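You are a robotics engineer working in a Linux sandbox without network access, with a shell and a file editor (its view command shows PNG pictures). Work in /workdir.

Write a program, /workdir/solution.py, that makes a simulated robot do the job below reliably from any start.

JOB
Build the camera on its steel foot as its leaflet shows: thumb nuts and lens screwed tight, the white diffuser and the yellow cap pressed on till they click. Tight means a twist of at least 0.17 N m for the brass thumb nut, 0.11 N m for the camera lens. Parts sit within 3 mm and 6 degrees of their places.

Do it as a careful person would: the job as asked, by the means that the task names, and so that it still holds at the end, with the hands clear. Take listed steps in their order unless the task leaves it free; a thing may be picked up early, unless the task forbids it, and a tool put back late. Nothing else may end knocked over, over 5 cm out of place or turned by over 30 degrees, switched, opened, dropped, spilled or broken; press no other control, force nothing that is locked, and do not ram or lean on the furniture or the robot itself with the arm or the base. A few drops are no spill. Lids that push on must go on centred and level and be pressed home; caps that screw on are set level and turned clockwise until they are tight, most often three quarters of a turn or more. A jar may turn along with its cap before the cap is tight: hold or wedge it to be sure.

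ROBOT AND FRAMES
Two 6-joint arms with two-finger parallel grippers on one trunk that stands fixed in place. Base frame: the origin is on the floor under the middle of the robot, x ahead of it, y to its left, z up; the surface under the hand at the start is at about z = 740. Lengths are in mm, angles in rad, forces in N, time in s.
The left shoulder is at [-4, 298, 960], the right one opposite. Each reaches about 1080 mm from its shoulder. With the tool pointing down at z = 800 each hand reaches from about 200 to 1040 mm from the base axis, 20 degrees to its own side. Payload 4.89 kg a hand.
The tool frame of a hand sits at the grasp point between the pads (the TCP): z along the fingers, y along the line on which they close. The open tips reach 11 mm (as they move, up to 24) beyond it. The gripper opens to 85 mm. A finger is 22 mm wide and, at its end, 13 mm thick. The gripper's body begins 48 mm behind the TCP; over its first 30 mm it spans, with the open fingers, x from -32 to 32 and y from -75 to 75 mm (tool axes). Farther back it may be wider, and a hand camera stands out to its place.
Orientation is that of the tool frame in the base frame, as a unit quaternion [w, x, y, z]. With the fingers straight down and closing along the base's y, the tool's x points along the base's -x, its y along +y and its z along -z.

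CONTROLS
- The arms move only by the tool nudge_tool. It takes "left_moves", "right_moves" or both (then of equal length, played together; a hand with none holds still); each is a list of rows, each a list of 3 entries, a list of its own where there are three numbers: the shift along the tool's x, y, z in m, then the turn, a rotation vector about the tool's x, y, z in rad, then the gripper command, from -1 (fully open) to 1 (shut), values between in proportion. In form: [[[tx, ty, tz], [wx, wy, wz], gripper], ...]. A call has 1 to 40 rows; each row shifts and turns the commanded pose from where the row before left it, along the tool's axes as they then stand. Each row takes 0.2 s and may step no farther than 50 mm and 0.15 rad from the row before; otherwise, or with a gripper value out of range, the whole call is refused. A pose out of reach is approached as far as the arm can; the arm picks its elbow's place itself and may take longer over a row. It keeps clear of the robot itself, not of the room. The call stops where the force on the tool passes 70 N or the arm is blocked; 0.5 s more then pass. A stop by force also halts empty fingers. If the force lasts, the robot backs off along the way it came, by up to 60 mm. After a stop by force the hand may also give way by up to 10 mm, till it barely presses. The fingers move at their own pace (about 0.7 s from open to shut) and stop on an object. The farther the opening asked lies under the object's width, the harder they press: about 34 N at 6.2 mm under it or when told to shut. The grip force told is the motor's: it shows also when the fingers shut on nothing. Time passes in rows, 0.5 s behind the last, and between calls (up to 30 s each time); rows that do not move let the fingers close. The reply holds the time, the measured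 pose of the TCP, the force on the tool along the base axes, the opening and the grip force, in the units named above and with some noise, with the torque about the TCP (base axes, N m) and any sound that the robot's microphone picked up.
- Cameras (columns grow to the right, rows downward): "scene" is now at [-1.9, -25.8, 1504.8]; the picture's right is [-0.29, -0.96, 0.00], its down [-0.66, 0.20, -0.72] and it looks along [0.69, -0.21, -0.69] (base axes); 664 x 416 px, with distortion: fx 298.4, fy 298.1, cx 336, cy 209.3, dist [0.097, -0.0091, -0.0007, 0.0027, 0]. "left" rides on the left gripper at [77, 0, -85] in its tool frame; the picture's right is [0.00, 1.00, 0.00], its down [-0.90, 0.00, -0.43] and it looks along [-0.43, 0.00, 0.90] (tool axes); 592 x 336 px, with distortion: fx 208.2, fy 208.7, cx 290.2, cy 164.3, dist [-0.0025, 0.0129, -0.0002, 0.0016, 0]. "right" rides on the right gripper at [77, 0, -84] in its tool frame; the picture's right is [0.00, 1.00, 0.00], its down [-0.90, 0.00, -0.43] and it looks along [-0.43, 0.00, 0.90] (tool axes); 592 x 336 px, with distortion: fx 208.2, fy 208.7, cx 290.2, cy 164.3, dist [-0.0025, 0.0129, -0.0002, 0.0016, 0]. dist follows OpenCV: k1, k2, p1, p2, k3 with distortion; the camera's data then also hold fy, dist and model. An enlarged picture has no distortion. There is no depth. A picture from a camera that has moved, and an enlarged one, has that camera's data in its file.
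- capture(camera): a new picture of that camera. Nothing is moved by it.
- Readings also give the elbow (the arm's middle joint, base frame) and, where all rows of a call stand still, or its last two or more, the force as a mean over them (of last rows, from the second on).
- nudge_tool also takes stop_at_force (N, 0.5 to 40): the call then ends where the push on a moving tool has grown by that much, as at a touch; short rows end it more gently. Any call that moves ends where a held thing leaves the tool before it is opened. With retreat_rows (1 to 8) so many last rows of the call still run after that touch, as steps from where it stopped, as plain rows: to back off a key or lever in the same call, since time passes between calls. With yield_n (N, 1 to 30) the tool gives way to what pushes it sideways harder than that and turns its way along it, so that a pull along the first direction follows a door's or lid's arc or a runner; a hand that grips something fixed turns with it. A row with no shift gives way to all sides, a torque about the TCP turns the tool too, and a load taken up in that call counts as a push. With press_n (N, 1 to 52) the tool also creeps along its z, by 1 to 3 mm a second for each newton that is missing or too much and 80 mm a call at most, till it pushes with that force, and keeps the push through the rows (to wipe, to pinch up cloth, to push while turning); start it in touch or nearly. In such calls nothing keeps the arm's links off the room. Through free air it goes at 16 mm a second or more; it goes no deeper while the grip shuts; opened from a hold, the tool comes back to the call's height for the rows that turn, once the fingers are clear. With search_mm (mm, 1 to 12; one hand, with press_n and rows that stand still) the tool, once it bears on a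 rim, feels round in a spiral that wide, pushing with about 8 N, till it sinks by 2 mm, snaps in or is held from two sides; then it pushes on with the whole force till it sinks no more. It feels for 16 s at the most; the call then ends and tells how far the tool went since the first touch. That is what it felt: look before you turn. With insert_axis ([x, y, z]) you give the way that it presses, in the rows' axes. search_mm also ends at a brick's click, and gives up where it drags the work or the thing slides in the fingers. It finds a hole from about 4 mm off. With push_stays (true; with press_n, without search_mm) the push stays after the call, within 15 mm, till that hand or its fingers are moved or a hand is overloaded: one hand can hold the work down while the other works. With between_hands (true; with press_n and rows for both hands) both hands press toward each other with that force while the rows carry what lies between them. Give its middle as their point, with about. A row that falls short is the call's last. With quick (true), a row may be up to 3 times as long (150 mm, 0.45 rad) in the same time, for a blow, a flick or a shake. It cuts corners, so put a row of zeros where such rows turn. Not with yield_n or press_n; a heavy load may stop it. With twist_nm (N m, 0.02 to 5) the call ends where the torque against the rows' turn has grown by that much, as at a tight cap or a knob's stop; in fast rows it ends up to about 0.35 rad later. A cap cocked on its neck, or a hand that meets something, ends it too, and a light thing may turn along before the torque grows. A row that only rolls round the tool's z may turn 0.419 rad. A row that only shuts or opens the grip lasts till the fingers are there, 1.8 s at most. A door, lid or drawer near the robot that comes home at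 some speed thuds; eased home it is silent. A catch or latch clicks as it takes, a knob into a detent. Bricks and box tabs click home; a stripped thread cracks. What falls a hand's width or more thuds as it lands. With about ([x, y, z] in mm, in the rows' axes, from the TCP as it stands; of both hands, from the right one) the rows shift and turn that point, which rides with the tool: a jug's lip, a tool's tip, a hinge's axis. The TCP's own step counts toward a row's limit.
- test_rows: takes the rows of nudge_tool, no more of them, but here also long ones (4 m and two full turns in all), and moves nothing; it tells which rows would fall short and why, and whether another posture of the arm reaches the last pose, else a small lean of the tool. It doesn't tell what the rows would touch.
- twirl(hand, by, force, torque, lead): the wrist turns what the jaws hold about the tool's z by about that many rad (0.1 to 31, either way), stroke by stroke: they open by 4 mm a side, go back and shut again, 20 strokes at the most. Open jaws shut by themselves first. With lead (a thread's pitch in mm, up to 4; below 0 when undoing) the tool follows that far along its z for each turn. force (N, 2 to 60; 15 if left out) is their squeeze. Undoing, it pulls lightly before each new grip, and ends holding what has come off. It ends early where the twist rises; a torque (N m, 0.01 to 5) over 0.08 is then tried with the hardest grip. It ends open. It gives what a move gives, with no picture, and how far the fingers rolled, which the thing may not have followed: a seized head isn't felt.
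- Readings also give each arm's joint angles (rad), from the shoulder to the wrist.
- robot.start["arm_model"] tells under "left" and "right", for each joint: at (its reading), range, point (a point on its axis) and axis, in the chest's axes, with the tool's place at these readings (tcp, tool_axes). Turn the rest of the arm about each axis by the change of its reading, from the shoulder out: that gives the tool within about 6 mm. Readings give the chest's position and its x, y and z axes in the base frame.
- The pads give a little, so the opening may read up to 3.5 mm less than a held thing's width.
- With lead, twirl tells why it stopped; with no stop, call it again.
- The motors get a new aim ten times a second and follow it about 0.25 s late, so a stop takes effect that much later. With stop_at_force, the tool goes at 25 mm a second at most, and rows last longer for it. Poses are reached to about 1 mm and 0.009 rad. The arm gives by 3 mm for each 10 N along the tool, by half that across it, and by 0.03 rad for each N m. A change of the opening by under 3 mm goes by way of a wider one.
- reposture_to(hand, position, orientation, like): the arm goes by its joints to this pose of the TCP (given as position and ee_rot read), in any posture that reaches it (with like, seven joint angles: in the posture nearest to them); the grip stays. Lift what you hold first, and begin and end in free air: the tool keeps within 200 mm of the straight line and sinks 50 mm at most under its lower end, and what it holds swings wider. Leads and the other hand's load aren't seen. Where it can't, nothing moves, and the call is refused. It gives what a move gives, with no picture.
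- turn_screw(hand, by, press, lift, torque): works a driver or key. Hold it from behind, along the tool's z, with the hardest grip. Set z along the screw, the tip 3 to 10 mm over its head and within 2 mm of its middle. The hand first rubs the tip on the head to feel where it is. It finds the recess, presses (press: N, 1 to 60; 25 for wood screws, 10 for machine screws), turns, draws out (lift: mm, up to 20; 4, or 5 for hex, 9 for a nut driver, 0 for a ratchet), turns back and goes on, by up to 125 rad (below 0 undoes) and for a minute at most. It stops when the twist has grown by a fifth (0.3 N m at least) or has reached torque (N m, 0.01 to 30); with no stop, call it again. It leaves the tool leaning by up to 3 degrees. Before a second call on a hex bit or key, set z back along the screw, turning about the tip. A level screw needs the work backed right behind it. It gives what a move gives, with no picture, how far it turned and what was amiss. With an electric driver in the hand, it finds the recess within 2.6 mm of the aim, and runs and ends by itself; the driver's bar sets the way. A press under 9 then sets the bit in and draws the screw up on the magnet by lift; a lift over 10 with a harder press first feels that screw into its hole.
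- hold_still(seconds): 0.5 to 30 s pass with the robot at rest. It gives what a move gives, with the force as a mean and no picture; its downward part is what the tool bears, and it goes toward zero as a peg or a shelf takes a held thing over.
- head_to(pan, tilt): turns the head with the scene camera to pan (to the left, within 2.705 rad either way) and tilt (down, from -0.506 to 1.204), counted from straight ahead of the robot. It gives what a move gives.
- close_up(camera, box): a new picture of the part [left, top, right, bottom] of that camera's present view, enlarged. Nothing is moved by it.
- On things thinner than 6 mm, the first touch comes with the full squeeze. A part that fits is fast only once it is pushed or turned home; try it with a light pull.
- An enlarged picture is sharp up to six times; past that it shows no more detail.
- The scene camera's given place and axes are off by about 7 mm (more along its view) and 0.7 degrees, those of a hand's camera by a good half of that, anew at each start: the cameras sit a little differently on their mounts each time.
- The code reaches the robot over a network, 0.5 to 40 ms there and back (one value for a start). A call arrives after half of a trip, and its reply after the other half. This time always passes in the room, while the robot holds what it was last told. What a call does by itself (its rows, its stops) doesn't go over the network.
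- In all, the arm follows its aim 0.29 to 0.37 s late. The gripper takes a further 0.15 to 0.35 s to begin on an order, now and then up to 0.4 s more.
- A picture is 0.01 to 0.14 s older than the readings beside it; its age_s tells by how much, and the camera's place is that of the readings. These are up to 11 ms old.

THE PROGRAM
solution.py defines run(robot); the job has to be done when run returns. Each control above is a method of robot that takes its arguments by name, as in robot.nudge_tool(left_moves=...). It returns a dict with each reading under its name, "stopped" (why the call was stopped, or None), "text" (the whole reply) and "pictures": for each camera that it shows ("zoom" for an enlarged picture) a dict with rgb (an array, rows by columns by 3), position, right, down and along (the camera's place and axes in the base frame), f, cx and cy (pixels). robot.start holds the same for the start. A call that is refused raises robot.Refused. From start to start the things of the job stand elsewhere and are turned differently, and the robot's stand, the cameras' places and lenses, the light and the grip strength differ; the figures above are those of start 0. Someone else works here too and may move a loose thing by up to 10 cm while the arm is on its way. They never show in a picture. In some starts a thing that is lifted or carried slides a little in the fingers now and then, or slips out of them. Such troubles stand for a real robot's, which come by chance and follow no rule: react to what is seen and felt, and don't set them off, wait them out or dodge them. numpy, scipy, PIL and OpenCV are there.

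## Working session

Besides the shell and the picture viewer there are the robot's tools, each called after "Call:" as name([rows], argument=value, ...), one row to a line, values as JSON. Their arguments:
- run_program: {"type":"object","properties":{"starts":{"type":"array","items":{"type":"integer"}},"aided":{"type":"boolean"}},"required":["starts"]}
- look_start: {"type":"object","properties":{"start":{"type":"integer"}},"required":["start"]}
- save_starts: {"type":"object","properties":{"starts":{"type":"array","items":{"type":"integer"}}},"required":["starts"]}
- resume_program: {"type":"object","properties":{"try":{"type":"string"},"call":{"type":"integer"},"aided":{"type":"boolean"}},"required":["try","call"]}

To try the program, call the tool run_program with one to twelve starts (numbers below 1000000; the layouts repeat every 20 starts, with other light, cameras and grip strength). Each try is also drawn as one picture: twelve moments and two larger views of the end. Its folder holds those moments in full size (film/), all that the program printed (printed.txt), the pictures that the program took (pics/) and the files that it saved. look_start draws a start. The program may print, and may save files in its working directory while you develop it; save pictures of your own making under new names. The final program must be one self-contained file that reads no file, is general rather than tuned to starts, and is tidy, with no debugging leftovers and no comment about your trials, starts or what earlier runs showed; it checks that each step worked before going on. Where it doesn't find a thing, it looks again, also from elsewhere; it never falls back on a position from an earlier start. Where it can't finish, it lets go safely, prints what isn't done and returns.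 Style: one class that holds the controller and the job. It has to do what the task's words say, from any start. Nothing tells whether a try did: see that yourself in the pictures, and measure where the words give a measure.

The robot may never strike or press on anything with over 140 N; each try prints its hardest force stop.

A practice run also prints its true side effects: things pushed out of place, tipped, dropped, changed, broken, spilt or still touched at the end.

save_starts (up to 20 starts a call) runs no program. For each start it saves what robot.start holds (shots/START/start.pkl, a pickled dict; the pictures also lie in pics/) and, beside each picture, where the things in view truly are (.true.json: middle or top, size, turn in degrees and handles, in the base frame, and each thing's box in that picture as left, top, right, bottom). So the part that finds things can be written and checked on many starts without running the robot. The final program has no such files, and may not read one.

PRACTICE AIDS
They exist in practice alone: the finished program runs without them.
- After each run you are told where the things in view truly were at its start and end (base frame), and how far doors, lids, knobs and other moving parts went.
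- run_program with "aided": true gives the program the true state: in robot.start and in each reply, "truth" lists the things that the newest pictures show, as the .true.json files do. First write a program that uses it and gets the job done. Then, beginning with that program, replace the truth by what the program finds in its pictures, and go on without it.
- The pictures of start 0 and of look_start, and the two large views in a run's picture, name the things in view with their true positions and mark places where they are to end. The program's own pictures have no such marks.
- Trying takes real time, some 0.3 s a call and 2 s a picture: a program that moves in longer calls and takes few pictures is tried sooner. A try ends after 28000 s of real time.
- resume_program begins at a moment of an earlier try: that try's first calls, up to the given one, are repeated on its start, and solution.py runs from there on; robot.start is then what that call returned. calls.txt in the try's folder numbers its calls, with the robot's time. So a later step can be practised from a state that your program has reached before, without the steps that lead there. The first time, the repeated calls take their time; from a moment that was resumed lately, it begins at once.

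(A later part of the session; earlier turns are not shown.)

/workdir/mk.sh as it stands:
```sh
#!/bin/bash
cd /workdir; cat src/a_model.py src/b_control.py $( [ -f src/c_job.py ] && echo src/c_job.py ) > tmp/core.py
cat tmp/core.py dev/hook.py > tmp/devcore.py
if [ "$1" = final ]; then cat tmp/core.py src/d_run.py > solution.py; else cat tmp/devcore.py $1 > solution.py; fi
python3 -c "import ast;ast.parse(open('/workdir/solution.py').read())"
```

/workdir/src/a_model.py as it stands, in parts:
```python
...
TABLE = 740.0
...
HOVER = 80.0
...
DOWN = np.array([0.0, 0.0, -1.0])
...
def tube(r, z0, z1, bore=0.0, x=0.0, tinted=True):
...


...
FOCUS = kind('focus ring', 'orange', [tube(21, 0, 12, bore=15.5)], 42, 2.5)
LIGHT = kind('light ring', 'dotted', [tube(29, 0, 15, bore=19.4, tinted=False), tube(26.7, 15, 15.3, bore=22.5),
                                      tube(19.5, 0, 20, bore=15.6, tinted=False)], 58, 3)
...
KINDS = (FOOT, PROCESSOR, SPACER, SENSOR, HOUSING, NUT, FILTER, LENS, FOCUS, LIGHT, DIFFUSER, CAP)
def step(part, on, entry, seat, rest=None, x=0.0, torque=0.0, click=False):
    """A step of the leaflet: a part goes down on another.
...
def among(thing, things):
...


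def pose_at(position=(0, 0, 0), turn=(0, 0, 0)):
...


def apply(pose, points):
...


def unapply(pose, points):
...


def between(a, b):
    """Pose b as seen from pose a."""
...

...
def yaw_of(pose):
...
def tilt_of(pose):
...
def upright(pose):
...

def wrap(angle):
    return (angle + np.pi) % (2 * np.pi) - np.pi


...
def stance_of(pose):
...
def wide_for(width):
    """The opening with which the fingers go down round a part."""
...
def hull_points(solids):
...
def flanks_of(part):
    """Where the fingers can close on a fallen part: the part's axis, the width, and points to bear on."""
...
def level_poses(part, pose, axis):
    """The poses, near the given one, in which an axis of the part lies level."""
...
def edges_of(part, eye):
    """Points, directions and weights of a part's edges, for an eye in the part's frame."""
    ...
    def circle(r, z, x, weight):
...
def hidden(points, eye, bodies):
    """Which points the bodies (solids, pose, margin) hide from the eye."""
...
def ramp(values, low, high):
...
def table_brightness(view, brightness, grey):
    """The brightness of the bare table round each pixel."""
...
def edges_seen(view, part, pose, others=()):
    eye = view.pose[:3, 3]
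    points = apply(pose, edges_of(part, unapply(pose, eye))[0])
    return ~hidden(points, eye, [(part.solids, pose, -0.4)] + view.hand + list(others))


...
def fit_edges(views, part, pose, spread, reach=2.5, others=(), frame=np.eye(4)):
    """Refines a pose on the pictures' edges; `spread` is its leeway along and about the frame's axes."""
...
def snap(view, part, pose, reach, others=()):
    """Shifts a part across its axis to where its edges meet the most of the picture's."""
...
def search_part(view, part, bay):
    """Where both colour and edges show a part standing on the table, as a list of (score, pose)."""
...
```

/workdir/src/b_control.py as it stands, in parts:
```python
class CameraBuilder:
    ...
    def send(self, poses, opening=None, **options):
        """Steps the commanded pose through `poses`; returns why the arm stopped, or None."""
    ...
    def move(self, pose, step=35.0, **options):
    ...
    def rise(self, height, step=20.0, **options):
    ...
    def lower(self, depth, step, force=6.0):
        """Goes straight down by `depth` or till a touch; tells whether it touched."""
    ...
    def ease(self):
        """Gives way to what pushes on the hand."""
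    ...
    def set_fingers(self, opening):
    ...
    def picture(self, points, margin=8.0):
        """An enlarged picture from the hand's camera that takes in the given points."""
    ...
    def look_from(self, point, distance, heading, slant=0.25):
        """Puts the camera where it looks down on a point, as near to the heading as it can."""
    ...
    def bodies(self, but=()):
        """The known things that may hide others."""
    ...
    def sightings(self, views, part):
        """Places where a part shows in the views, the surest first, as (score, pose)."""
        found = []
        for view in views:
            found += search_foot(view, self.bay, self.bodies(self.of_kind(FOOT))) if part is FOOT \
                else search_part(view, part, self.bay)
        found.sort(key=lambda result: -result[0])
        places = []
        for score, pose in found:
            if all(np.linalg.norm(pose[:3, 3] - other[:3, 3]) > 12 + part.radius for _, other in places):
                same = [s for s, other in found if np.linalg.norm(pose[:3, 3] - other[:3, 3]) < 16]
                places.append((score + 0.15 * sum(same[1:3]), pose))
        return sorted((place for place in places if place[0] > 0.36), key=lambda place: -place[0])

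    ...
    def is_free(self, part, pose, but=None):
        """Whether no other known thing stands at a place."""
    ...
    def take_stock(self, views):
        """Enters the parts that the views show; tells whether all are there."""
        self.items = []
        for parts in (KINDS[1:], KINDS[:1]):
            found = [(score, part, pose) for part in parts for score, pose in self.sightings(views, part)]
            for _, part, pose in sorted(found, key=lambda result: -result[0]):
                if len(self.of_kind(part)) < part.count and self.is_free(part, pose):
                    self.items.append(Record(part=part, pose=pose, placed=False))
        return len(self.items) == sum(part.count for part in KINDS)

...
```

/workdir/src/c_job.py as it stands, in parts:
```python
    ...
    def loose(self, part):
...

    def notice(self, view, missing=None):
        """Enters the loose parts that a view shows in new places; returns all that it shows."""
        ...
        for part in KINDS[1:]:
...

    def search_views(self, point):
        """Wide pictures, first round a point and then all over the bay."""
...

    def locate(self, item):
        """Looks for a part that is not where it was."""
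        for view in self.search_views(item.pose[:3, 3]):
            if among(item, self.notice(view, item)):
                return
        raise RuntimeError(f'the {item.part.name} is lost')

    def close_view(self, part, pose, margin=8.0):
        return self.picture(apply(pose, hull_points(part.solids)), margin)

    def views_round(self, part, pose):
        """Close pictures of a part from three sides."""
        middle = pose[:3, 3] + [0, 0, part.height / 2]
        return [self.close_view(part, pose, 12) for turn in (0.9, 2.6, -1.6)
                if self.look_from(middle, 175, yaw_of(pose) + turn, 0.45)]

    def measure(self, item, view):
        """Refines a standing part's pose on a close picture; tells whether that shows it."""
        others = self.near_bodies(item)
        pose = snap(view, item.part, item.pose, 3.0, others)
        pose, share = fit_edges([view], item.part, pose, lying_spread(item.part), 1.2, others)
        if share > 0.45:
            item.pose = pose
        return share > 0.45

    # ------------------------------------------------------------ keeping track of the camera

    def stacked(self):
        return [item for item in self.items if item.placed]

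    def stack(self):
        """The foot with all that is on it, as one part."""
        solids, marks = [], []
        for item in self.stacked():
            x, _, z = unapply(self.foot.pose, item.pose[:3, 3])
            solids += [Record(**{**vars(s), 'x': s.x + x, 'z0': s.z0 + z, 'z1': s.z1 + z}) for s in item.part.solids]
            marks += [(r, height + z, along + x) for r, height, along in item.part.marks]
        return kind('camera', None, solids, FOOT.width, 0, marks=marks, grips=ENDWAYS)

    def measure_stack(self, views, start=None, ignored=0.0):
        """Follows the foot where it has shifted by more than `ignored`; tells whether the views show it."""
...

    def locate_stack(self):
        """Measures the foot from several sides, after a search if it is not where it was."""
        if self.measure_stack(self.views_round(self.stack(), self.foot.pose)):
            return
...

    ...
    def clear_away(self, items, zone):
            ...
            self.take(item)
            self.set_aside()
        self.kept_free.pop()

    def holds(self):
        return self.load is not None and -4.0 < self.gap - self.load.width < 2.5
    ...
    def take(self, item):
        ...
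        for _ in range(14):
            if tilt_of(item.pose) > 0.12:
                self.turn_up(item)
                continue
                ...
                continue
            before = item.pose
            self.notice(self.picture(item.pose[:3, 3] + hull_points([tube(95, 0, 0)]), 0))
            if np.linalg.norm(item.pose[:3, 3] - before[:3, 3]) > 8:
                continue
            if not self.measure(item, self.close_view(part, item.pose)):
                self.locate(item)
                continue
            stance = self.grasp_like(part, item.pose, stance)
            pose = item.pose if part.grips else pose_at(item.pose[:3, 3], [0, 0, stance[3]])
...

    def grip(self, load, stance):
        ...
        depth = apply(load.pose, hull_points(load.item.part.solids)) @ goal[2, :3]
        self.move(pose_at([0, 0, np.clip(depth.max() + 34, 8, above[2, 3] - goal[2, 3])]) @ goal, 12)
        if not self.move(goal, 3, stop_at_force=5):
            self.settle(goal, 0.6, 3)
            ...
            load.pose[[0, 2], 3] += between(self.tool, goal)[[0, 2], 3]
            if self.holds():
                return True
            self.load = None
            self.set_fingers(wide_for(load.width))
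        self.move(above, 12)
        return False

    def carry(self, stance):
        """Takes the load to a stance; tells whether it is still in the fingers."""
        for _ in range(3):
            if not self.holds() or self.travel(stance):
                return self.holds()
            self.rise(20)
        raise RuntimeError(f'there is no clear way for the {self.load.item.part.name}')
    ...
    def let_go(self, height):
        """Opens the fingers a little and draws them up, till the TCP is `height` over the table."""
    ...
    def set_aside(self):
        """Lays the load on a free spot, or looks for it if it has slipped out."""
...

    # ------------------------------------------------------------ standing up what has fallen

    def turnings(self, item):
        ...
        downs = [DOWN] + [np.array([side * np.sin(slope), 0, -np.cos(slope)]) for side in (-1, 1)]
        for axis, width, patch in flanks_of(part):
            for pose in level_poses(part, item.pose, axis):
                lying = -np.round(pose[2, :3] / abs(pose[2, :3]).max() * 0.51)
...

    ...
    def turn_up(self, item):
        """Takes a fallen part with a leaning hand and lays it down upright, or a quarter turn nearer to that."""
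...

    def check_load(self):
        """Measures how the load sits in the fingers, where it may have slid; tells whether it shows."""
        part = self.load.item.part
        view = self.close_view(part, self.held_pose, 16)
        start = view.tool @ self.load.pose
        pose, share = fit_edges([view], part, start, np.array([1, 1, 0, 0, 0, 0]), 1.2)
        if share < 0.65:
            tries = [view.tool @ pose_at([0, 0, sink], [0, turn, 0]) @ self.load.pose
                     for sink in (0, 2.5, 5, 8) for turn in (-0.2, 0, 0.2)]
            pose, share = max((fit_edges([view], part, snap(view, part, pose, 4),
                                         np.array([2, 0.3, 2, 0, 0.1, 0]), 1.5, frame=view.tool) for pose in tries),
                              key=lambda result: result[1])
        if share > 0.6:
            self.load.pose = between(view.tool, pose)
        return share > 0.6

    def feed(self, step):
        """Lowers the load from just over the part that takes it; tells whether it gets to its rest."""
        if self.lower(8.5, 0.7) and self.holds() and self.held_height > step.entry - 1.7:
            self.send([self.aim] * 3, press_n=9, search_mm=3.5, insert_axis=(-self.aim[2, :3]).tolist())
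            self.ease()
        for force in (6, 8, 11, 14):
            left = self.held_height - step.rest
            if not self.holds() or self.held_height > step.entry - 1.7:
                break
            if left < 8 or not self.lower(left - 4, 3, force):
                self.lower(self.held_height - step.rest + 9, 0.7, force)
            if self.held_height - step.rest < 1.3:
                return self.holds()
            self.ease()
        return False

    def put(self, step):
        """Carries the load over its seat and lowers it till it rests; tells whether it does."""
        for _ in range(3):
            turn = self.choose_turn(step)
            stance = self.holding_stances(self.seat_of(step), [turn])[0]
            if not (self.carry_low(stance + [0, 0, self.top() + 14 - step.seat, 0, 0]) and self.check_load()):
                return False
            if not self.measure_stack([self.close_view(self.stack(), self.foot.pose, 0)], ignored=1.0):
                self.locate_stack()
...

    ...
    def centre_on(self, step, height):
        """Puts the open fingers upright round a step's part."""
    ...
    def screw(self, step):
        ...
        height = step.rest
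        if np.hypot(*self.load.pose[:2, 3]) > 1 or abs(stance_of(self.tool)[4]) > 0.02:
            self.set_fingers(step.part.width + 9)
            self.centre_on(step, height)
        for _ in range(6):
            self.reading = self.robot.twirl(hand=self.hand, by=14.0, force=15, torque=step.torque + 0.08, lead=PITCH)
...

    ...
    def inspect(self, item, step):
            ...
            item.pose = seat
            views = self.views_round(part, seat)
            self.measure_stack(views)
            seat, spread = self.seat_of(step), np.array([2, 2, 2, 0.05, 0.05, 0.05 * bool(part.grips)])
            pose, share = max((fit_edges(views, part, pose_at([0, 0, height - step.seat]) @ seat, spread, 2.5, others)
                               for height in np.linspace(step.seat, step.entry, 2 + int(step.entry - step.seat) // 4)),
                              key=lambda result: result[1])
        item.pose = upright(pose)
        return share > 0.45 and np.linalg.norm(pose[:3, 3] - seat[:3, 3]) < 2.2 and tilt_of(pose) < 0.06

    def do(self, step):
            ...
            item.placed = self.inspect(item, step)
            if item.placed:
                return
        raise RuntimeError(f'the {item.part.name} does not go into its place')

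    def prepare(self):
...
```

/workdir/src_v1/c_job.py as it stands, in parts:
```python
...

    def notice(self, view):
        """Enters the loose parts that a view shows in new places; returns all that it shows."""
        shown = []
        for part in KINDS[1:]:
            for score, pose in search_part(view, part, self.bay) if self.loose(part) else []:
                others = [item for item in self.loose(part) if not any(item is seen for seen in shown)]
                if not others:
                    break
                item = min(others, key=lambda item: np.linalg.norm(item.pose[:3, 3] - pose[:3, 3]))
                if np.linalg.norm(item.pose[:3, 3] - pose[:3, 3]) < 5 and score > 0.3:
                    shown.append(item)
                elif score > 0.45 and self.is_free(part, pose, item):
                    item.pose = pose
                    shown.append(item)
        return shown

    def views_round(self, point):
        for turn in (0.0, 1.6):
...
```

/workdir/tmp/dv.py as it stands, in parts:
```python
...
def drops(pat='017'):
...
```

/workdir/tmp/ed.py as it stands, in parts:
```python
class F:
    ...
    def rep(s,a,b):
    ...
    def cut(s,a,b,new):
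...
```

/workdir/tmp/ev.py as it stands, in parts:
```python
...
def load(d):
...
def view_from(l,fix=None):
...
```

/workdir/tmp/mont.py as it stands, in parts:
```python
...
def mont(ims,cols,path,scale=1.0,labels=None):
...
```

View /workdir/tmp/m.png

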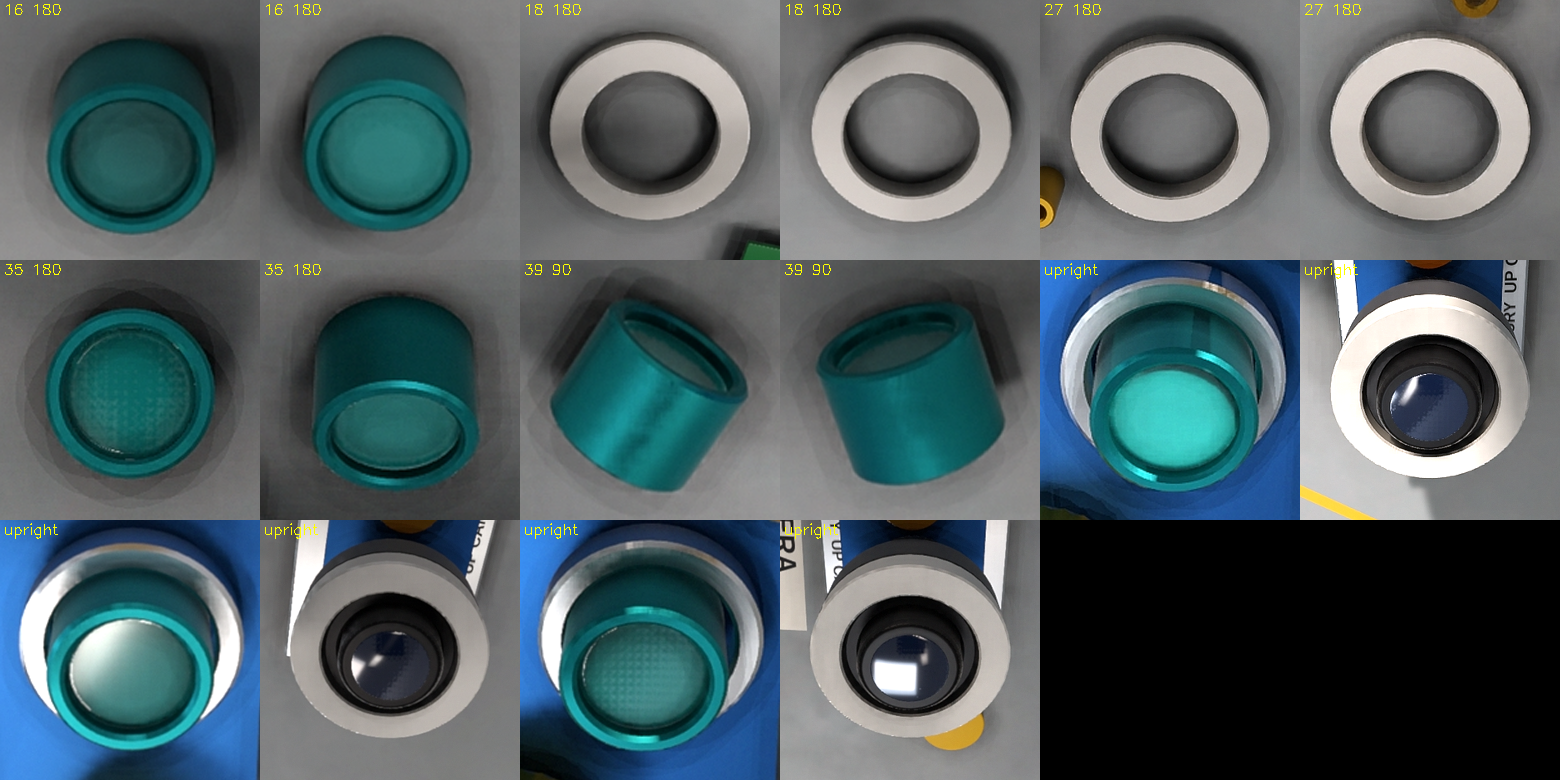

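```bash
cd /workdir; sed -n 325,373p src/a_model.py; cat tmp/ed.py; cd tmp; cat > dv3.py <<'E'
from dv import *
D=drops();ims=[];lab=[]
for i,d in enumerate(D):
    if d.part in (LIGHT,):
        for j in (d.a,d.m):
            v=view_from(d.L[j]);im=np.clip(v.rgb*min(1.8,120/np.median(v.rgb)),0,255).astype('u1')
            rgb=cv2.GaussianBlur(v.rgb,(0,0),.7);s=np.ptp(rgb,axis=2)/(rgb.max(2)+12)
            r=rgb.mean(2)/table_brightness(v,rgb.mean(2),s<.2)
            ims+=[im,np.dstack([ramp(r,.95,.75),ramp(r,.7,.5),ramp(rgb[...,2]/rgb[...,1],1.0,1.08)]).__mul__(255).astype('u1')];lab+=[str(i),'']
mont(ims,4,'m.png',.66,lab)
E
python3 dv3.py
```

```text
                x, y = s.x + s.r * np.cos(angle), s.r * np.sin(angle)
                line(np.array([x, y, s.z0]), np.array([x, y, s.z1]), 1)
        else:
            weight = 1 if s.tinted else 0.3
            top, bottom = rim(s, s.z1 - 0.1), rim(s, s.z0 + 0.2)
            for i in range(4):
                line(top[i - 1], top[i], weight)
                line(bottom[i - 1], bottom[i], low * weight)
                line(bottom[i], top[i], 0.7 * weight)
    for r, z, x in part.marks:
        circle(r, z, x, 1)
    found = np.vstack(found)
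    return found[:, :3], found[:, 3:6], found[:, 6]


def hidden(points, eye, bodies):
    """Which points the bodies (solids, pose, margin) hide from the eye."""
    rays = eye - points
    lengths = np.linalg.norm(rays, axis=1, keepdims=True)
    steps = np.r_[np.arange(0, 8, 0.8), np.arange(8, min(170, lengths.min() - 15), 1.6)]
    marched = points[:, None] + (rays / lengths)[:, None] * steps[:, None]
    result = np.zeros(len(points), bool)
    for solids, pose, margin in bodies:
        x, y, z = np.moveaxis(unapply(pose, marched), -1, 0)
        for s in solids:
            inside = (z > s.z0 - margin) & (z < s.z1 + margin)
            if s.half is None:
                square = (x - s.x) ** 2 + y ** 2
                inside &= square < (s.r + margin) ** 2
                if s.bore:
                    inside &= square > (s.bore - margin) ** 2
            else:
                inside &= (abs(x - s.x) < s.half[0] + margin) & (abs(y - s.y) < s.half[1] + margin)
            result |= inside.any(1)
    return result


# ---------------------------------------------------------------- pictures

def make_view(picture):
    """A picture without distortion and colour cast, with its camera's pose."""
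    rgb, f, cx, cy = picture['rgb'], picture['f'], picture['cx'], picture['cy']
    if picture.get('dist') is not None:
        ideal = np.array([[f, 0, cx], [0, f, cy], [0, 0, 1]])
        real = np.array([[f, 0, cx], [0, picture['fy'], cy], [0, 0, 1]])
        rgb = cv2.undistort(rgb, real, np.array(picture['dist'], float), None, ideal)
    rgb = rgb.astype(np.float32)
    some = rgb[::4, ::4].reshape(-1, 3)
    grey = some[(np.ptp(some, axis=1) < 0.25 * some.max(1)) & (some.max(1) > 45)]
class F:
    def __init__(s,p): s.p='/workdir/src/'+p;s.s=open(s.p).read()
    def rep(s,a,b):
        assert s.s.count(a)==1,(s.s.count(a),a)
        s.s=s.s.replace(a,b);s.save()
    def cut(s,a,b,new):
        assert s.s.count(a)==1,(s.s.count(a),a)
        i=s.s.index(a);j=s.s.index(b,i+1) if b else len(s.s);s.s=s.s[:i]+new+s.s[j:];s.save()
    def save(s): open(s.p,'w').write(s.s)
```

View /workdir/tmp/m.png

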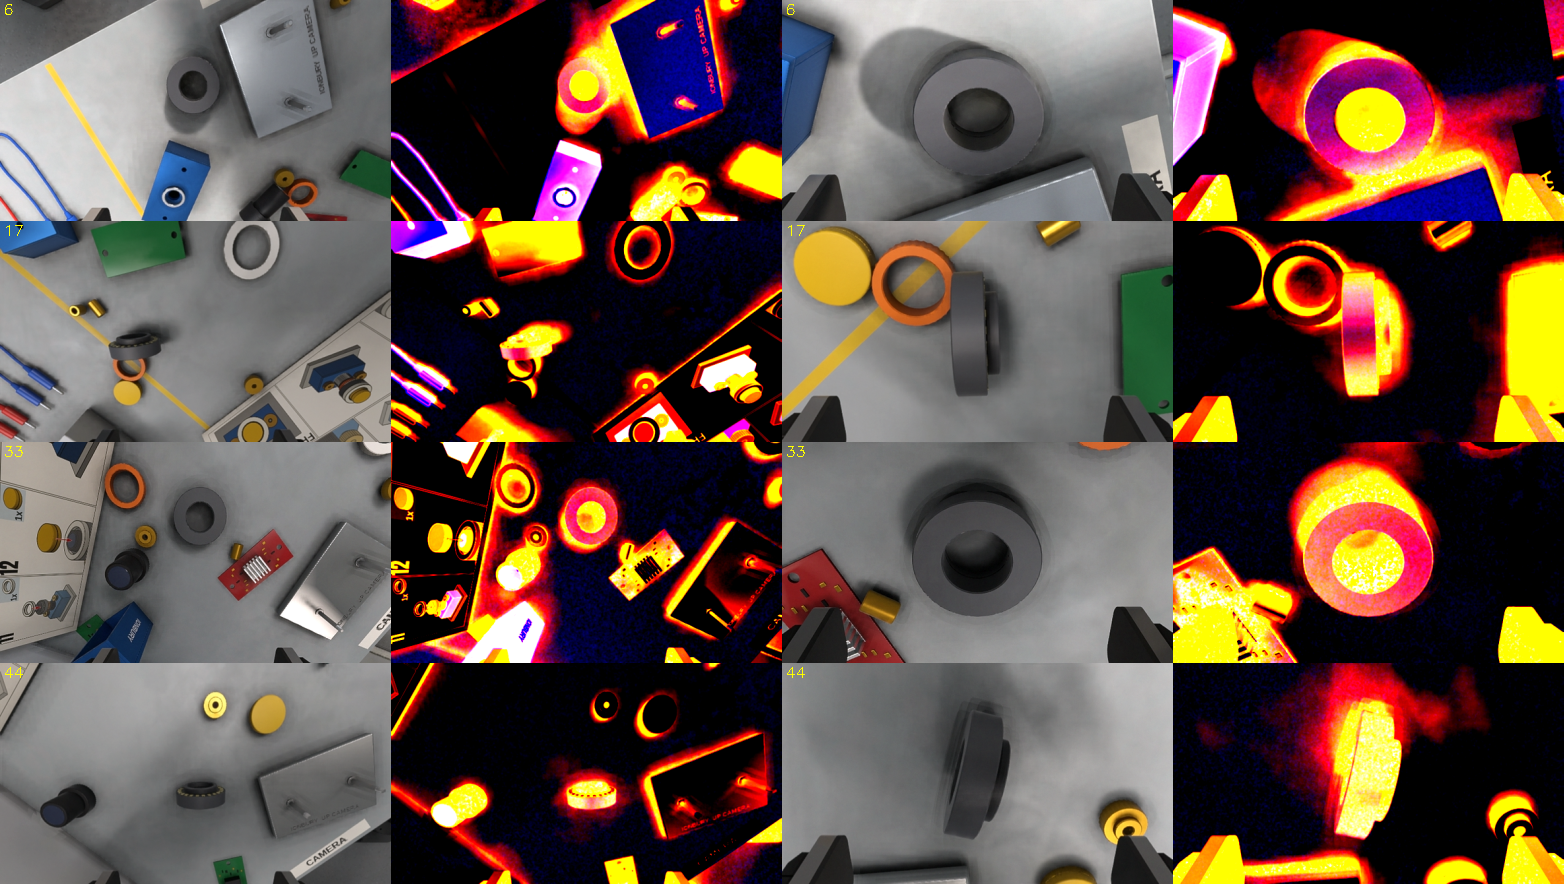

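```bash
cd /workdir/tmp; cat > p2.py <<'E'
from ed import F
f=F('a_model.py')
f.rep('''    for s in part.solids + part.under * bool(eye[2] < 0):
        high, low = (0.5 + 0.5 * (s.z1 == 0), 1) if eye[2] < 0 else (1, 0.5 if s.z0 == 0 else 0.3)
''','''    for s in part.solids + part.under:
        high, low = (0.5, 1) if eye[2] < 0 else (1, 0.5 if s.z0 == 0 else 0.3)
        high = high if s.z1 > 0 else float(eye[2] < 0)
''')
f.rep('''    points = apply(pose, edges_of(part, unapply(pose, eye))[0])
    return ~hidden(points, eye, [(part.solids, pose, -0.4)] + view.hand + list(others))''','''    points, _, weights = edges_of(part, unapply(pose, eye))
    return (weights > 0) & ~hidden(apply(pose, points), eye, [(part.solids, pose, -0.4)] + view.hand + list(others))''')
E
python3 p2.py; ../mk.sh dev/r_drop.py; export OMP_NUM_THREADS=1 OPENBLAS_NUM_THREADS=1; time python3 t_free.py
```

```text
 4 colour fi tilt  90 got  89.9 d 1.2 share 0.95 col 0.94 merit 131 next 8 nv3 t0+2 wide 0:0.84/0.00 
16 colour fi tilt 180 got   0.3 d 0.4 share 0.97 col 0.88 merit 117 next 8 nv3 t0+2 wide 0:1.18/0.00 0:0.87/0.00 
35 colour fi tilt 180 got   1.7 d 0.6 share 0.86 col 0.94 merit 99 next 26 nv3 t0+2 wide 0:0.81/0.00 
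39 colour fi tilt  90 got  90.5 d 0.7 share 0.80 col 0.92 merit 85 next 1 nv3 t0+2 wide 0:0.85/0.00 0:1.02/0.00 
11 diffuser  tilt   0 got   0.6 d 0.2 share 0.95 col 0.87 merit 193 next -23 nv3 t1+2 wide 0:1.07/0.09 0:1.13/0.09 
18 diffuser  tilt 180 got   0.1 d 0.4 share 0.98 col 0.80 merit 189 next -15 nv3 t1+2 wide 0:1.17/0.16 0:1.08/0.16 
27 diffuser  tilt 180 got   0.1 d 0.5 share 0.98 col 0.84 merit 200 next -31 nv3 t1+2 wide 0:1.14/0.28 0:1.06/0.15 
45 diffuser  tilt   0 got   0.2 d 1.0 share 0.98 col 0.81 merit 193 next -26 nv3 t2+3 wide 0:1.03/0.26 0:1.16/0.31 
22 dust cap  tilt 180 got 179.4 d 0.5 share 0.98 col 0.91 merit 206 next 140 nv3 t2+4 wide 0:1.29/0.16 0:1.14/0.20 
26 dust cap  tilt 180 got 179.0 d 0.7 share 0.84 col 0.91 merit 154 next 107 nv3 t3+4 wide 0:1.27/0.17 0:1.19/0.11 
38 dust cap  tilt   0 got   0.3 d 0.6 share 0.97 col 0.97 merit 143 next 69 nv3 t3+4 wide 0:1.28/0.21 0:1.18/0.14 
 3 focus rin tilt   0 got   0.2 d 0.6 share 0.98 col 0.92 merit 212 next 12 nv3 t1+2 wide 0:1.14/0.12 0:1.13/0.00 
14 focus rin tilt   0 got   0.2 d 0.5 share 0.91 col 0.91 merit 179 next -6 nv3 t0+2 wide 0:1.12/0.00 0:1.14/0.00 
29 focus rin tilt   0 got   0.7 d 0.5 share 0.94 col 0.91 merit 189 next -25 nv3 t0+2 wide 0:1.12/0.00 0:1.09/0.00 
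43 focus rin tilt   0 got   0.0 d 0.2 share 0.92 col 0.89 merit 180 next -25 nv3 t1+3 wide 0:1.18/0.00 0:1.16/0.00 
 8 housing   tilt   0 got   0.1 d 0.4 share 0.96 col 0.90 merit 428 next 52 nv3 t2+12 wide 0:1.17/0.00 0:1.11/0.00 
24 housing   tilt 172 got 172.5 d 0.4 share 0.97 col 0.66 merit 290 next 142 nv3 t1+13 wide 0:0.57/0.00 
25 housing   tilt  90 got  90.0 d 0.4 share 0.97 col 0.91 merit 355 next 188 nv3 t3+13 wide 0:1.13/0.00 0:1.18/0.17 
47 housing   tilt 180 got 179.8 d 0.8 share 0.95 col 0.69 merit 282 next 142 nv3 t3+14 wide MISS/0.34 0:0.62/0.00 
 2 lens      tilt  95 got  95.7 d 1.5 share 0.90 col 0.87 merit 229 next -49 nv3 t4+5 wide 0:0.54/0.18 0:0.50/0.12 
21 lens      tilt  95 got  95.5 d 0.3 share 0.89 col 0.68 merit 182 next -17 nv3 t3+7 wide 0:0.49/0.31 0:0.45/0.24 
46 lens      tilt  95 got  96.0 d 0.5 share 0.83 col 0.82 merit 177 next -27 nv3 t5+8 wide 0:0.68/0.27 0:0.61/0.29 
 6 light rin tilt 180 got 179.2 d 0.6 share 0.71 col 0.38 merit 64 next -48 nv3 t6+7 wide 0:0.31/0.12 0:0.41/0.14 
17 light rin tilt  90 got  90.0 d 0.9 share 0.71 col 0.48 merit 125 next 1 nv3 t4+7 wide 0:0.43/0.20 0:0.61/0.18 
33 light rin tilt 180 got 179.2 d 0.2 share 0.64 col 0.46 merit 55 next -54 nv3 t4+7 wide 1:0.30/0.31 0:0.42/0.30 
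44 light rin tilt  90 got  89.4 d 0.8 share 0.78 col 0.47 merit 108 next -20 nv3 t6+10 wide 0:0.38/0.16 0:0.43/0.11 
 0 processor tilt  21 got  20.1 d 0.3 share 0.93 col 0.88 merit 249 next 192 nv3 t1+4 wide 0:0.65/0.00 0:0.63/0.00 
20 processor tilt   0 got   0.1 d 0.4 share 0.97 col 0.88 merit 267 next 202 nv3 t1+3 wide 0:0.99/0.00 0:0.94/0.00 
31 processor tilt  10 got   9.8 d 0.7 share 0.96 col 0.87 merit 261 next 199 nv3 t1+4 wide 0:0.74/0.00 0:0.48/0.00 
42 processor tilt 180 got 179.7 d 1.4 share 0.92 col 0.92 merit 244 next 220 nv3 t1+5 wide 0:1.04/0.00 0:1.04/0.00 
 1 sensor bo tilt 180 got 179.8 d 0.6 share 0.96 col 0.86 merit 243 next 223 nv3 t1+3 wide 0:1.20/0.00 0:1.18/0.00 
13 sensor bo tilt 180 got 179.5 d 0.7 share 0.97 col 0.83 merit 228 next 209 nv3 t1+3 wide 0:0.73/0.00 0:1.04/0.00 
48 sensor bo tilt   0 got   0.1 d 0.7 share 0.98 col 0.79 merit 245 next 186 nv3 t1+4 wide 0:0.96/0.00 0:0.72/0.00 
 7 spacer    tilt  90 got  90.3 d 0.9 share 0.92 col 0.93 merit 82 next 15 nv3 t1+2 wide 0:1.17/0.35 0:0.89/0.32 
10 spacer    tilt  90 got  87.1 d 0.4 share 0.94 col 0.95 merit 86 next -4 nv3 t0+2 wide 0:0.99/0.42 
15 spacer    tilt  90 got  92.2 d 0.6 share 0.92 col 0.91 merit 81 next 5 nv3 t1+2 wide 0:0.81/0.33 0:0.88/0.41 
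19 spacer    tilt  90 got  91.2 d 0.8 share 0.92 col 0.92 merit 80 next 2 nv3 t2+2 wide 0:1.05/0.28 0:0.81/0.29 
28 spacer    tilt 180 got   1.3 d 0.5 share 0.95 col 0.84 merit 78 next 15 nv3 t1+2 wide 0:0.94/0.11 
32 spacer    tilt  90 got  92.1 d 0.9 share 0.90 col 0.90 merit 73 next 24 nv3 t1+2 wide 0:0.87/0.43 0:0.94/0.51 
37 spacer    tilt  90 got  91.2 d 0.5 share 0.89 col 0.92 merit 75 next 25 nv3 t1+2 wide 0:0.84/0.50 0:0.80/0.45 
40 spacer    tilt   0 got   0.2 d 0.6 share 0.96 col 0.87 merit 82 next -5 nv3 t1+2 wide 0:1.06/0.43 0:0.98/0.39 
 5 thumb nut tilt   0 got   1.2 d 0.4 share 0.96 col 0.86 merit 85 next 37 nv3 t3+5 wide 0:1.17/0.24 0:1.18/0.48 
 9 thumb nut tilt 180 got 179.6 d 0.9 share 0.89 col 0.93 merit 134 next 90 nv3 t3+4 wide 0:1.26/0.53 0:1.11/0.53 
12 thumb nut tilt   0 got   0.8 d 0.6 share 0.95 col 0.95 merit 117 next 69 nv3 t3+4 wide 0:1.12/0.24 0:0.57/0.44 
23 thumb nut tilt 180 got 178.5 d 0.4 share 0.93 col 0.92 merit 149 next 82 nv3 t2+5 wide 0:1.15/0.30 0:1.18/0.30 
30 thumb nut tilt 180 got 178.0 d 0.5 share 0.90 col 0.73 merit 65 next 40 nv3 t3+5 wide 0:1.02/0.28 0:1.19/0.51 
34 thumb nut tilt 180 got 178.7 d 0.5 share 0.91 col 0.93 merit 144 next 83 nv3 t2+4 wide 0:1.18/0.16 0:1.13/0.34 
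36 thumb nut tilt  90 got  90.2 d 0.2 share 0.92 col 0.77 merit 105 next 33 nv3 t3+4 wide 0:0.85/0.22 0:0.64/0.44 
41 thumb nut tilt 180 got 178.6 d 0.6 share 0.90 col 0.92 merit 141 next 80 nv3 t4+5 wide 0:1.18/0.30 0:1.05/0.32 
real	2m42.354s
user	5m6.161s
sys	0m0.933s
```

```bash
cd /workdir/tmp; cat > p3.py <<'E'
from ed import F
f=F('a_model.py')
f.rep("tube(29, 0, 15, bore=19.4, tinted=False)","tube(29, 0, 15, bore=15.6, tinted=False)")
f.rep('''            if s.bore:
                circle(s.bore''','''            if s.bore and not any(upper.z0 == s.z1 and upper.bore == s.bore for upper in part.solids):
                circle(s.bore''')
f.rep('''        found.append((surplus * colour, pose, share, colour))
    return found
''','''        found.append((surplus * colour, pose, share * min(1.0, colour / 0.25)))
    return found
''')
f.rep('''def on_table(''','''def flipped(part, pose):
    return pose @ pose_at([0, 0, part.height], [np.pi, 0, 0])


def on_table(''')
f.rep('''        found.append((surplus * colour, pose, share * min(1.0, colour / 0.25)))
    return found
''','''        found.append((surplus * colour, pose, share * min(1.0, colour / 0.25)))
    _, pose, share = best_of(found)
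    return flipped(part, pose) if part.reversible and pose[2, 2] < 0 else pose, share
''')
f=F('b_control.py')
f.rep("Record(part=part, pose=pose, placed=False)","Record(part=part, pose=pose, placed=False, moved=False)")
f.rep('''        found.sort(key=lambda result: -result[0])
        places = []
        for score, pose in found:''','''        found, places = ranked(found), []
        for score, pose in found:''')
f.rep("sorted((place for place in places if place[0] > 0.36), key=lambda place: -place[0])","ranked(place for place in places if place[0] > 0.36)")
f.rep('''            found = [(score, part, pose) for part in parts for score, pose in self.sightings(views, part)]
            for _, part, pose in sorted(found, key=lambda result: -result[0]):''','''            found = [(score, part, pose) for part in parts for score, pose in self.sightings(views, part)]
            for _, part, pose in ranked(found):''')
f=F('c_job.py')
f.cut("    def notice(","    def search_views",'''    def notice(self, view):
        """Enters the standing parts that a view shows in new places."""
        shown, stack = [], [(item.part.solids, item.pose, 2.0) for item in self.stacked()]
        for part in KINDS[1:]:
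            for score, pose in search_part(view, part, self.bay) if self.loose(part) else []:
                middle = apply(pose, part.middle)
                others = [item for item in self.loose(part) if not among(item, shown)]
                if not others or hidden(middle[None], view.pose[:3, 3], stack)[0]:
                    continue
                item = min(others, key=lambda item: np.linalg.norm(middle_of(item) - middle))
                if np.linalg.norm(middle_of(item) - middle) < (5 if on_its_base(item) else 25):
                    shown += [item] * (score > 0.3)
                elif score > 0.42 and self.is_free(part, pose, item):
                    item.pose, item.moved = pose, True
                    shown.append(item)

''')
f.cut("    def locate(","    def measure(",'''    def locate(self, item):
        """Looks for a part that has been moved or has fallen, first where it is thought to be."""
        tried = [middle_of(item)]
        if self.examine(item, tried[0]):
            return
        for view in self.search_views(tried[0]):
            others = [other for other in self.items if other is not item]
            for score, pose in search_fallen(view, item.part, self.bay, others)[:2]:
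                middle = apply(pose, item.part.middle)
                if score > 0.2 and all(np.linalg.norm(middle - place) > 10 for place in tried):
                    tried.append(middle)
                    if self.examine(item, middle):
                        return self.notice(view)
        raise RuntimeError(f'the {item.part.name} is lost')

    def examine(self, item, middle):
        """Looks closely at a place for a part, however it may lie; tells whether it is there."""
        part, others = item.part, [other for other in self.items if other is not item]
        for _ in range(2):
            views = self.views_round(middle + hull_points([tube(part.size + 10, -12, 12)]))
            if len(views) < 2:
                return False
            pose, share = fit_freely(views, part, middle, self.bay, others)
            aimed, middle = middle, apply(pose, part.middle)
            if np.linalg.norm(middle - aimed) < 20 or share < 0.3:
                break
        if share < 0.6 or any(other.part is part and np.linalg.norm(middle_of(other) - middle) < part.radius
                              for other in others):
            return False
        flat = tilt_of(pose) < 0.05 and pose[2, 3] < TABLE + 2
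        item.pose, item.moved = on_table(part, upright(pose)) if flat else pose, False
        return True

    def close_view(self, part, pose, margin=8.0):
        return self.picture(apply(pose, hull_points(part.solids)), margin)

    def views_round(self, points):
        """Close pictures from three sides that take in some points."""
        middle, heading = (points.min(0) + points.max(0)) / 2, yaw_of(self.bay)
        turns = sorted((0.3, 2.1, -1.8), key=lambda turn: abs(wrap(heading + turn - stance_of(self.aim)[3])))
        return [self.picture(points, 12) for turn in turns if self.look_from(middle, 175, heading + turn, 0.45)]

''')
f.rep('''    def measure_stack(self''','''    def views_of_stack(self):
        return self.views_round(apply(self.foot.pose, hull_points(self.stack().solids)))

    def measure_stack(self''')
f.rep("        if self.measure_stack(self.views_round(self.stack(), self.foot.pose)):","        if self.measure_stack(self.views_of_stack()):")
f.rep('''                if self.measure_stack([view], pose) \\
                        and self.measure_stack(self.views_round(self.stack(), self.foot.pose)):''','''                if self.measure_stack([view], pose) and self.measure_stack(self.views_of_stack()):''')
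f.rep("views = self.views_round(part, seat)","views = self.views_round(apply(seat, hull_points(part.solids)))")
f.rep('''            if tilt_of(item.pose) > 0.12:
                self.turn_up(item)''','''            if item.moved:
                self.locate(item)
            if tilt_of(item.pose) > 0.05:
                self.turn_up(item)''')
f.rep('''            before = item.pose
            self.notice(self.picture(item.pose[:3, 3] + hull_points([tube(95, 0, 0)]), 0))
            if np.linalg.norm(item.pose[:3, 3] - before[:3, 3]) > 8:
                continue
            if not self.measure(item, self.close_view(part, item.pose)):
                self.locate(item)
                continue
''','''            self.notice(self.picture(item.pose[:3, 3] + hull_points([tube(95, 0, 0)]), 0))
            if item.moved or not self.measure(item, self.close_view(part, item.pose)):
                item.moved = True
                continue
''')
f.rep('''        self.move(pose_at([0, 0, np.clip(depth.max() + 34, 8, above[2, 3] - goal[2, 3])]) @ goal, 12)
        if not self.move(goal, 3, stop_at_force=5):''','''        near = pose_at([0, 0, np.clip(depth.max() + 34, 8, above[2, 3] - goal[2, 3])]) @ goal
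        if not self.move(near, 12, stop_at_force=8) and not self.move(goal, 3, stop_at_force=5):''')
f.rep('''            self.set_fingers(wide_for(load.width))
        self.move(above, 12)
        return False''','''            self.set_fingers(wide_for(load.width))
        self.move(above, 12)
        load.item.moved = True
        return False''')
f.cut("        if self.holds():\n            self.let_go(max(HOVER","    # ------------------------------------------------------------ standing up",'''        if self.holds():
            item.moved = load.down is not DOWN or abs(self.held_height) > 2.5
            self.let_go(max(HOVER + 25, self.aim[2, 3] - TABLE + 60))
            if load.down is DOWN:
                item.pose = on_table(item.part, upright(item.pose))
        else:
            print(f'The {item.part.name} slipped out of the fingers.')
            item.pose, item.moved, self.load = on_table(item.part, self.held_pose), True, None
            self.rise(max(TABLE + HOVER + 25 - self.aim[2, 3], 20))
        if item.moved:
            self.locate(item)

''')
f.rep('''            for pose in level_poses(part, item.pose, axis):''','''            for pose in [pose for way_up in ways_up for pose in level_poses(part, way_up, axis)]:''')
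f.rep('''        for axis, width, patch in flanks_of(part):''','''        ways_up = [item.pose] + [flipped(part, item.pose)] * part.reversible
        for axis, width, patch in flanks_of(part):''')
f.rep('''                    self.set_aside()
                else:
                    self.locate(item)
                return''','''                    self.set_aside()
                return''')
f.cut("    def check_load(","    def put(",'''    def check_load(self):
        """Measures how the load sits in the fingers, where it may have slid; tells whether it shows."""
        part, others = self.load.item.part, self.bodies([self.load.item])
        view = self.close_view(part, self.held_pose, 16)
        start = view.tool @ self.load.pose

        def fit(starts, spread):
            return best_of(fit_edges([view], part, pose, np.array(spread), 1.3, others, view.tool)[::-1]
                           for pose in starts)

        share, pose = fit([pose_at(sink * DOWN) @ start for sink in (0, 3, 6, 9, 12)], [0, 1, 5, 0, 0, 0])
        if abs(start[2, 3] - pose[2, 3]) < 1.6:
            share, pose = fit([start], [1, 1, 0, 0, 0, 0])
        if share < 0.65:
            tries = [view.tool @ pose_at([0, 0, sink], [0, turn, 0]) @ self.load.pose
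                     for sink in (0, 2.5, 5, 8) for turn in (-0.2, 0, 0.2)]
            turned = fit([snap(view, part, pose, 4, others) for pose in tries], [2, 0.3, 2, 0, 0.1, 0])
            share, pose = turned if turned[0] > share + 0.12 else (share, pose)
        if share > 0.5:
            self.load.pose = between(view.tool, pose)
        return share > 0.5

    def stays_over(self, height):
        """Whether the load is held up over a height, once a look has told that it has not just slid."""
        if self.holds() and self.held_height > height:
            self.ease()
            self.check_load()
        return self.holds() and self.held_height > height

    def feed(self, step):
        """Lowers the load from just over the part that takes it; tells whether it gets to its rest."""
        if self.lower(8.5, 0.7) and self.stays_over(step.entry - 1.7):
            self.send([self.aim] * 3, press_n=9, search_mm=3.5, insert_axis=(-self.aim[2, :3]).tolist())
            self.ease()
        for force in (6, 8, 11, 14):
            left = self.held_height - step.rest
            if not self.holds() or self.held_height > step.entry - 1.7:
                break
            if left < 8 or not self.lower(left - 4, 3, force):
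                self.lower(self.held_height - step.rest + 9, 0.7, force)
            if not self.stays_over(step.rest + 1.3):
                return self.holds()
        return False

''')
f.rep('''        if np.hypot(*self.load.pose[:2, 3]) > 1 or abs(stance_of(self.tool)[4]) > 0.02:
            self.set_fingers(step.part.width + 9)
            self.centre_on(step, height)
''','''        self.set_fingers(step.part.width + 9)
        self.centre_on(step, height)
''')
f.rep('''            pose, share = max((fit_edges(views, part, pose_at([0, 0, height - step.seat]) @ seat, spread, 2.5, others)
                               for height in np.linspace(step.seat, step.entry, 2 + int(step.entry - step.seat) // 4)),
                              key=lambda result: result[1])
        item.pose = upright(pose)
''','''            lifts = np.linspace(0, step.entry - step.seat, 2 + int(step.entry - step.seat) // 4)
            share, pose = best_of(fit_edges(views, part, pose_at([0, 0, lift]) @ seat, spread, 2.5, others)[::-1]
                                  for lift in lifts)
        item.pose = upright(pose)
''')
f.rep('''            if item.placed:
                return
''','''            if item.placed:
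                return
            item.moved = True
''')
f=F('a_model.py')
f.rep('''def wrap(angle)''','''def middle_of(item):
    return apply(item.pose, item.part.middle)


def on_its_base(item):
    """Whether a part stands upright on the table."""
    return tilt_of(item.pose) < 0.05 and item.pose[2, 3] < TABLE + 2


def wrap(angle)''')
f=F('c_job.py')
f.rep('''        flat = tilt_of(pose) < 0.05 and pose[2, 3] < TABLE + 2
        item.pose, item.moved = on_table(part, upright(pose)) if flat else pose, False
''','''        item.pose, item.moved = pose, False
        if on_its_base(item):
            item.pose = on_table(part, upright(pose))
''')
E
python3 p3.py; ../mk.sh dev/r_drop.py
cat > t_turn.py <<'E'
"""dry: turnings for recorded fallen poses"""
from t_free import *
from fake import *
E
cat fake.py | head -60; cat t_plan.py | head -50
```

```text
"""kinematic stand-in for planning checks"""
import sys,pickle,time;sys.path[:0]=['/workdir/tmp']
from devcore import *
from bench import bench,things
class Fake:
    def __init__(s,k):
        s.start=pickle.load(open(f'/workdir/shots/{k}/start.pkl','rb'));s.r=dict(s.start);s.rows=0
        s.P={h:pose_at(s.r[h+'_position'],[0,np.pi,0]) for h in('left','right')}
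    def nudge_tool(s,left_moves=None,right_moves=None,**k):
        h='left' if left_moves else 'right';rows=left_moves or right_moves;assert len(rows)<=40
        for t,w,g in rows:
            assert np.linalg.norm(t)<=.05 and (np.linalg.norm(w)<=.15 or np.linalg.norm(w[:2])==0),(t,w);s.P[h]=s.P[h]@pose_at(np.array(t)*1000,w);s.rows+=1
        q=Rotation.from_matrix(s.P[h][:3,:3]).as_quat();s.r=dict(s.r);s.r.update({h+'_position':s.P[h][:3,3].tolist(),h+'_ee_rot':[q[3],*q[:3]],h+'_opening':(1-g)*42.5});return s.r
def setup(k):
    f=Fake(k);b=Dev(f);a,R,o=bench(k);b.bay=pose_at([*(R@(o+[-3,4])),740],[0,0,a]);b.use_hand('right' if a else 'left')
    return f,b
def stock(b,k):
    b.items=[Record(part=TRUE[t['name']],pose=pose_at(t['centre'][:2]+[740],[0,0,np.radians(t['yaw'])]),placed=t['name']=='camera foot') for t in things(k) if t['name'] in TRUE];b.surveyed=True;b.foot=b.of_kind(FOOT)[0]
if __name__=='__main__':
  for k in (0,2,11,14,18):
    f,b=setup(k);b.picture=lambda *a:(stance_of(b.tool),unapply(b.bay,b.tool[:3,3]));t=time.time()
    print(k,[(np.r_[v[1],v[0][3:]*57].round().astype(int).tolist()) for v in b.scan(0)],f.rows,round(time.time()-t,1))
"""dry planning over all layouts with the kinematic fake"""
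from fake import *
def dry(b):
    def grip(load,stance): b.move(stance_pose(stance)); b.set_fingers(load.width); b.load=load; b.log.append('%s%s'%(load.item.part.name[:5],'' if stance[4]==0 else '(%.1f)'%stance[4])); return True
    b.grip=grip;b.log=[]
    b.picture=b.close_view=lambda *a:None;b.notice=lambda *a:[];b.measure=lambda *a:True;b.locate_stack=lambda:None;b.locate=lambda i:None
    b.lower=lambda d,*a:b.rise(-14)
    b.ease=lambda:None
    tr=b.travel
    def travel(*a,**k):
        r=tr(*a,**k)
        if not r: b.log.append('NOWAY')
        return r
    b.travel=travel
    mv=b.move
    b.move=lambda p,s=35.,**k:mv(p,max(s,20))
def shuffle(b,k):
    rng=np.random.default_rng(k)
    for p in KINDS:
        while len(b.of_kind(p))<p.count: b.items.append(Record(part=p,pose=b.bay@pose_at([0,-500,0]),placed=False))
    todo=[i for i in b.items if k>=20 or not in_bay(b.bay,i.pose[:3,3])]
    if k>=20 and rng.random()<.7: todo=[i for i in todo if i is not b.foot]
    for i in todo: i.pose=b.bay@pose_at([0,-900,0])
    for i in sorted(todo,key=lambda i:-i.part.radius):
        for _ in range(3000):
            pose=b.bay@pose_at([rng.uniform(20,385),rng.uniform(-40,460),0] if i is not b.foot else [rng.uniform(60,180),rng.uniform(140,380),0],[0,0,rng.uniform(-3.14,3.14)])
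            P=apply(pose,skin_of(i.part));L=unapply(b.bay,P)
            if L[:,0].min()<5 or L[:,0].max()>405 or L[:,1].max()>480 or np.linalg.norm(pose[:2,3]-b.arm.base[:2])>1090: continue
            if all(min(gap_to(o.part.solids[0],unapply(o.pose,np.vstack([P,pose[:3,3]]))*[1,1,0]+[0,0,1]).min(),np.linalg.norm(o.pose[:2,3]-pose[:2,3])-25)>20 for o in b.items if o is not i): i.pose=pose;break
if __name__=='__main__':
  for k in map(int,sys.argv[1:]) if len(sys.argv)>1 else range(20):
    f,b=setup(k%20);stock(b,k%20);shuffle(b,k);dry(b);t=time.time()
    b.move(stance_pose(np.r_[apply(b.bay,np.array([150,150,200.])),0,0]))
    try:
        for _ in range(4):
            if b.working_room(b.foot.pose)<=4: b.draw_foot();b.log.append('foot %s'%unapply(b.bay,b.foot.pose[:3,3]).round())
        for s in STEPS:
            it=b.loose(s.part)[0]
            for _ in range(4):
                if b.take(it): break
                b.set_aside()
            else: raise RuntimeError('loop')
            st=b.holding_stances(b.seat_of(s),[b.choose_turn(s)])[0]
            b.carry_low(st+[0,0,b.top()+14-s.seat,0,0]);b.move(stance_pose(st));b.let_go(max(b.top(),s.seat+it.part.height)+40);it.placed=True
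    except RuntimeError as e: b.log.append('FAIL '+str(e))
    print(k,round(time.time()-t),' '.join(l for l in b.log if '(-0.9' in l or 'FAIL' in l or 'NOWAY' in l or 'foot' in l),len(b.log),flush=True)
```

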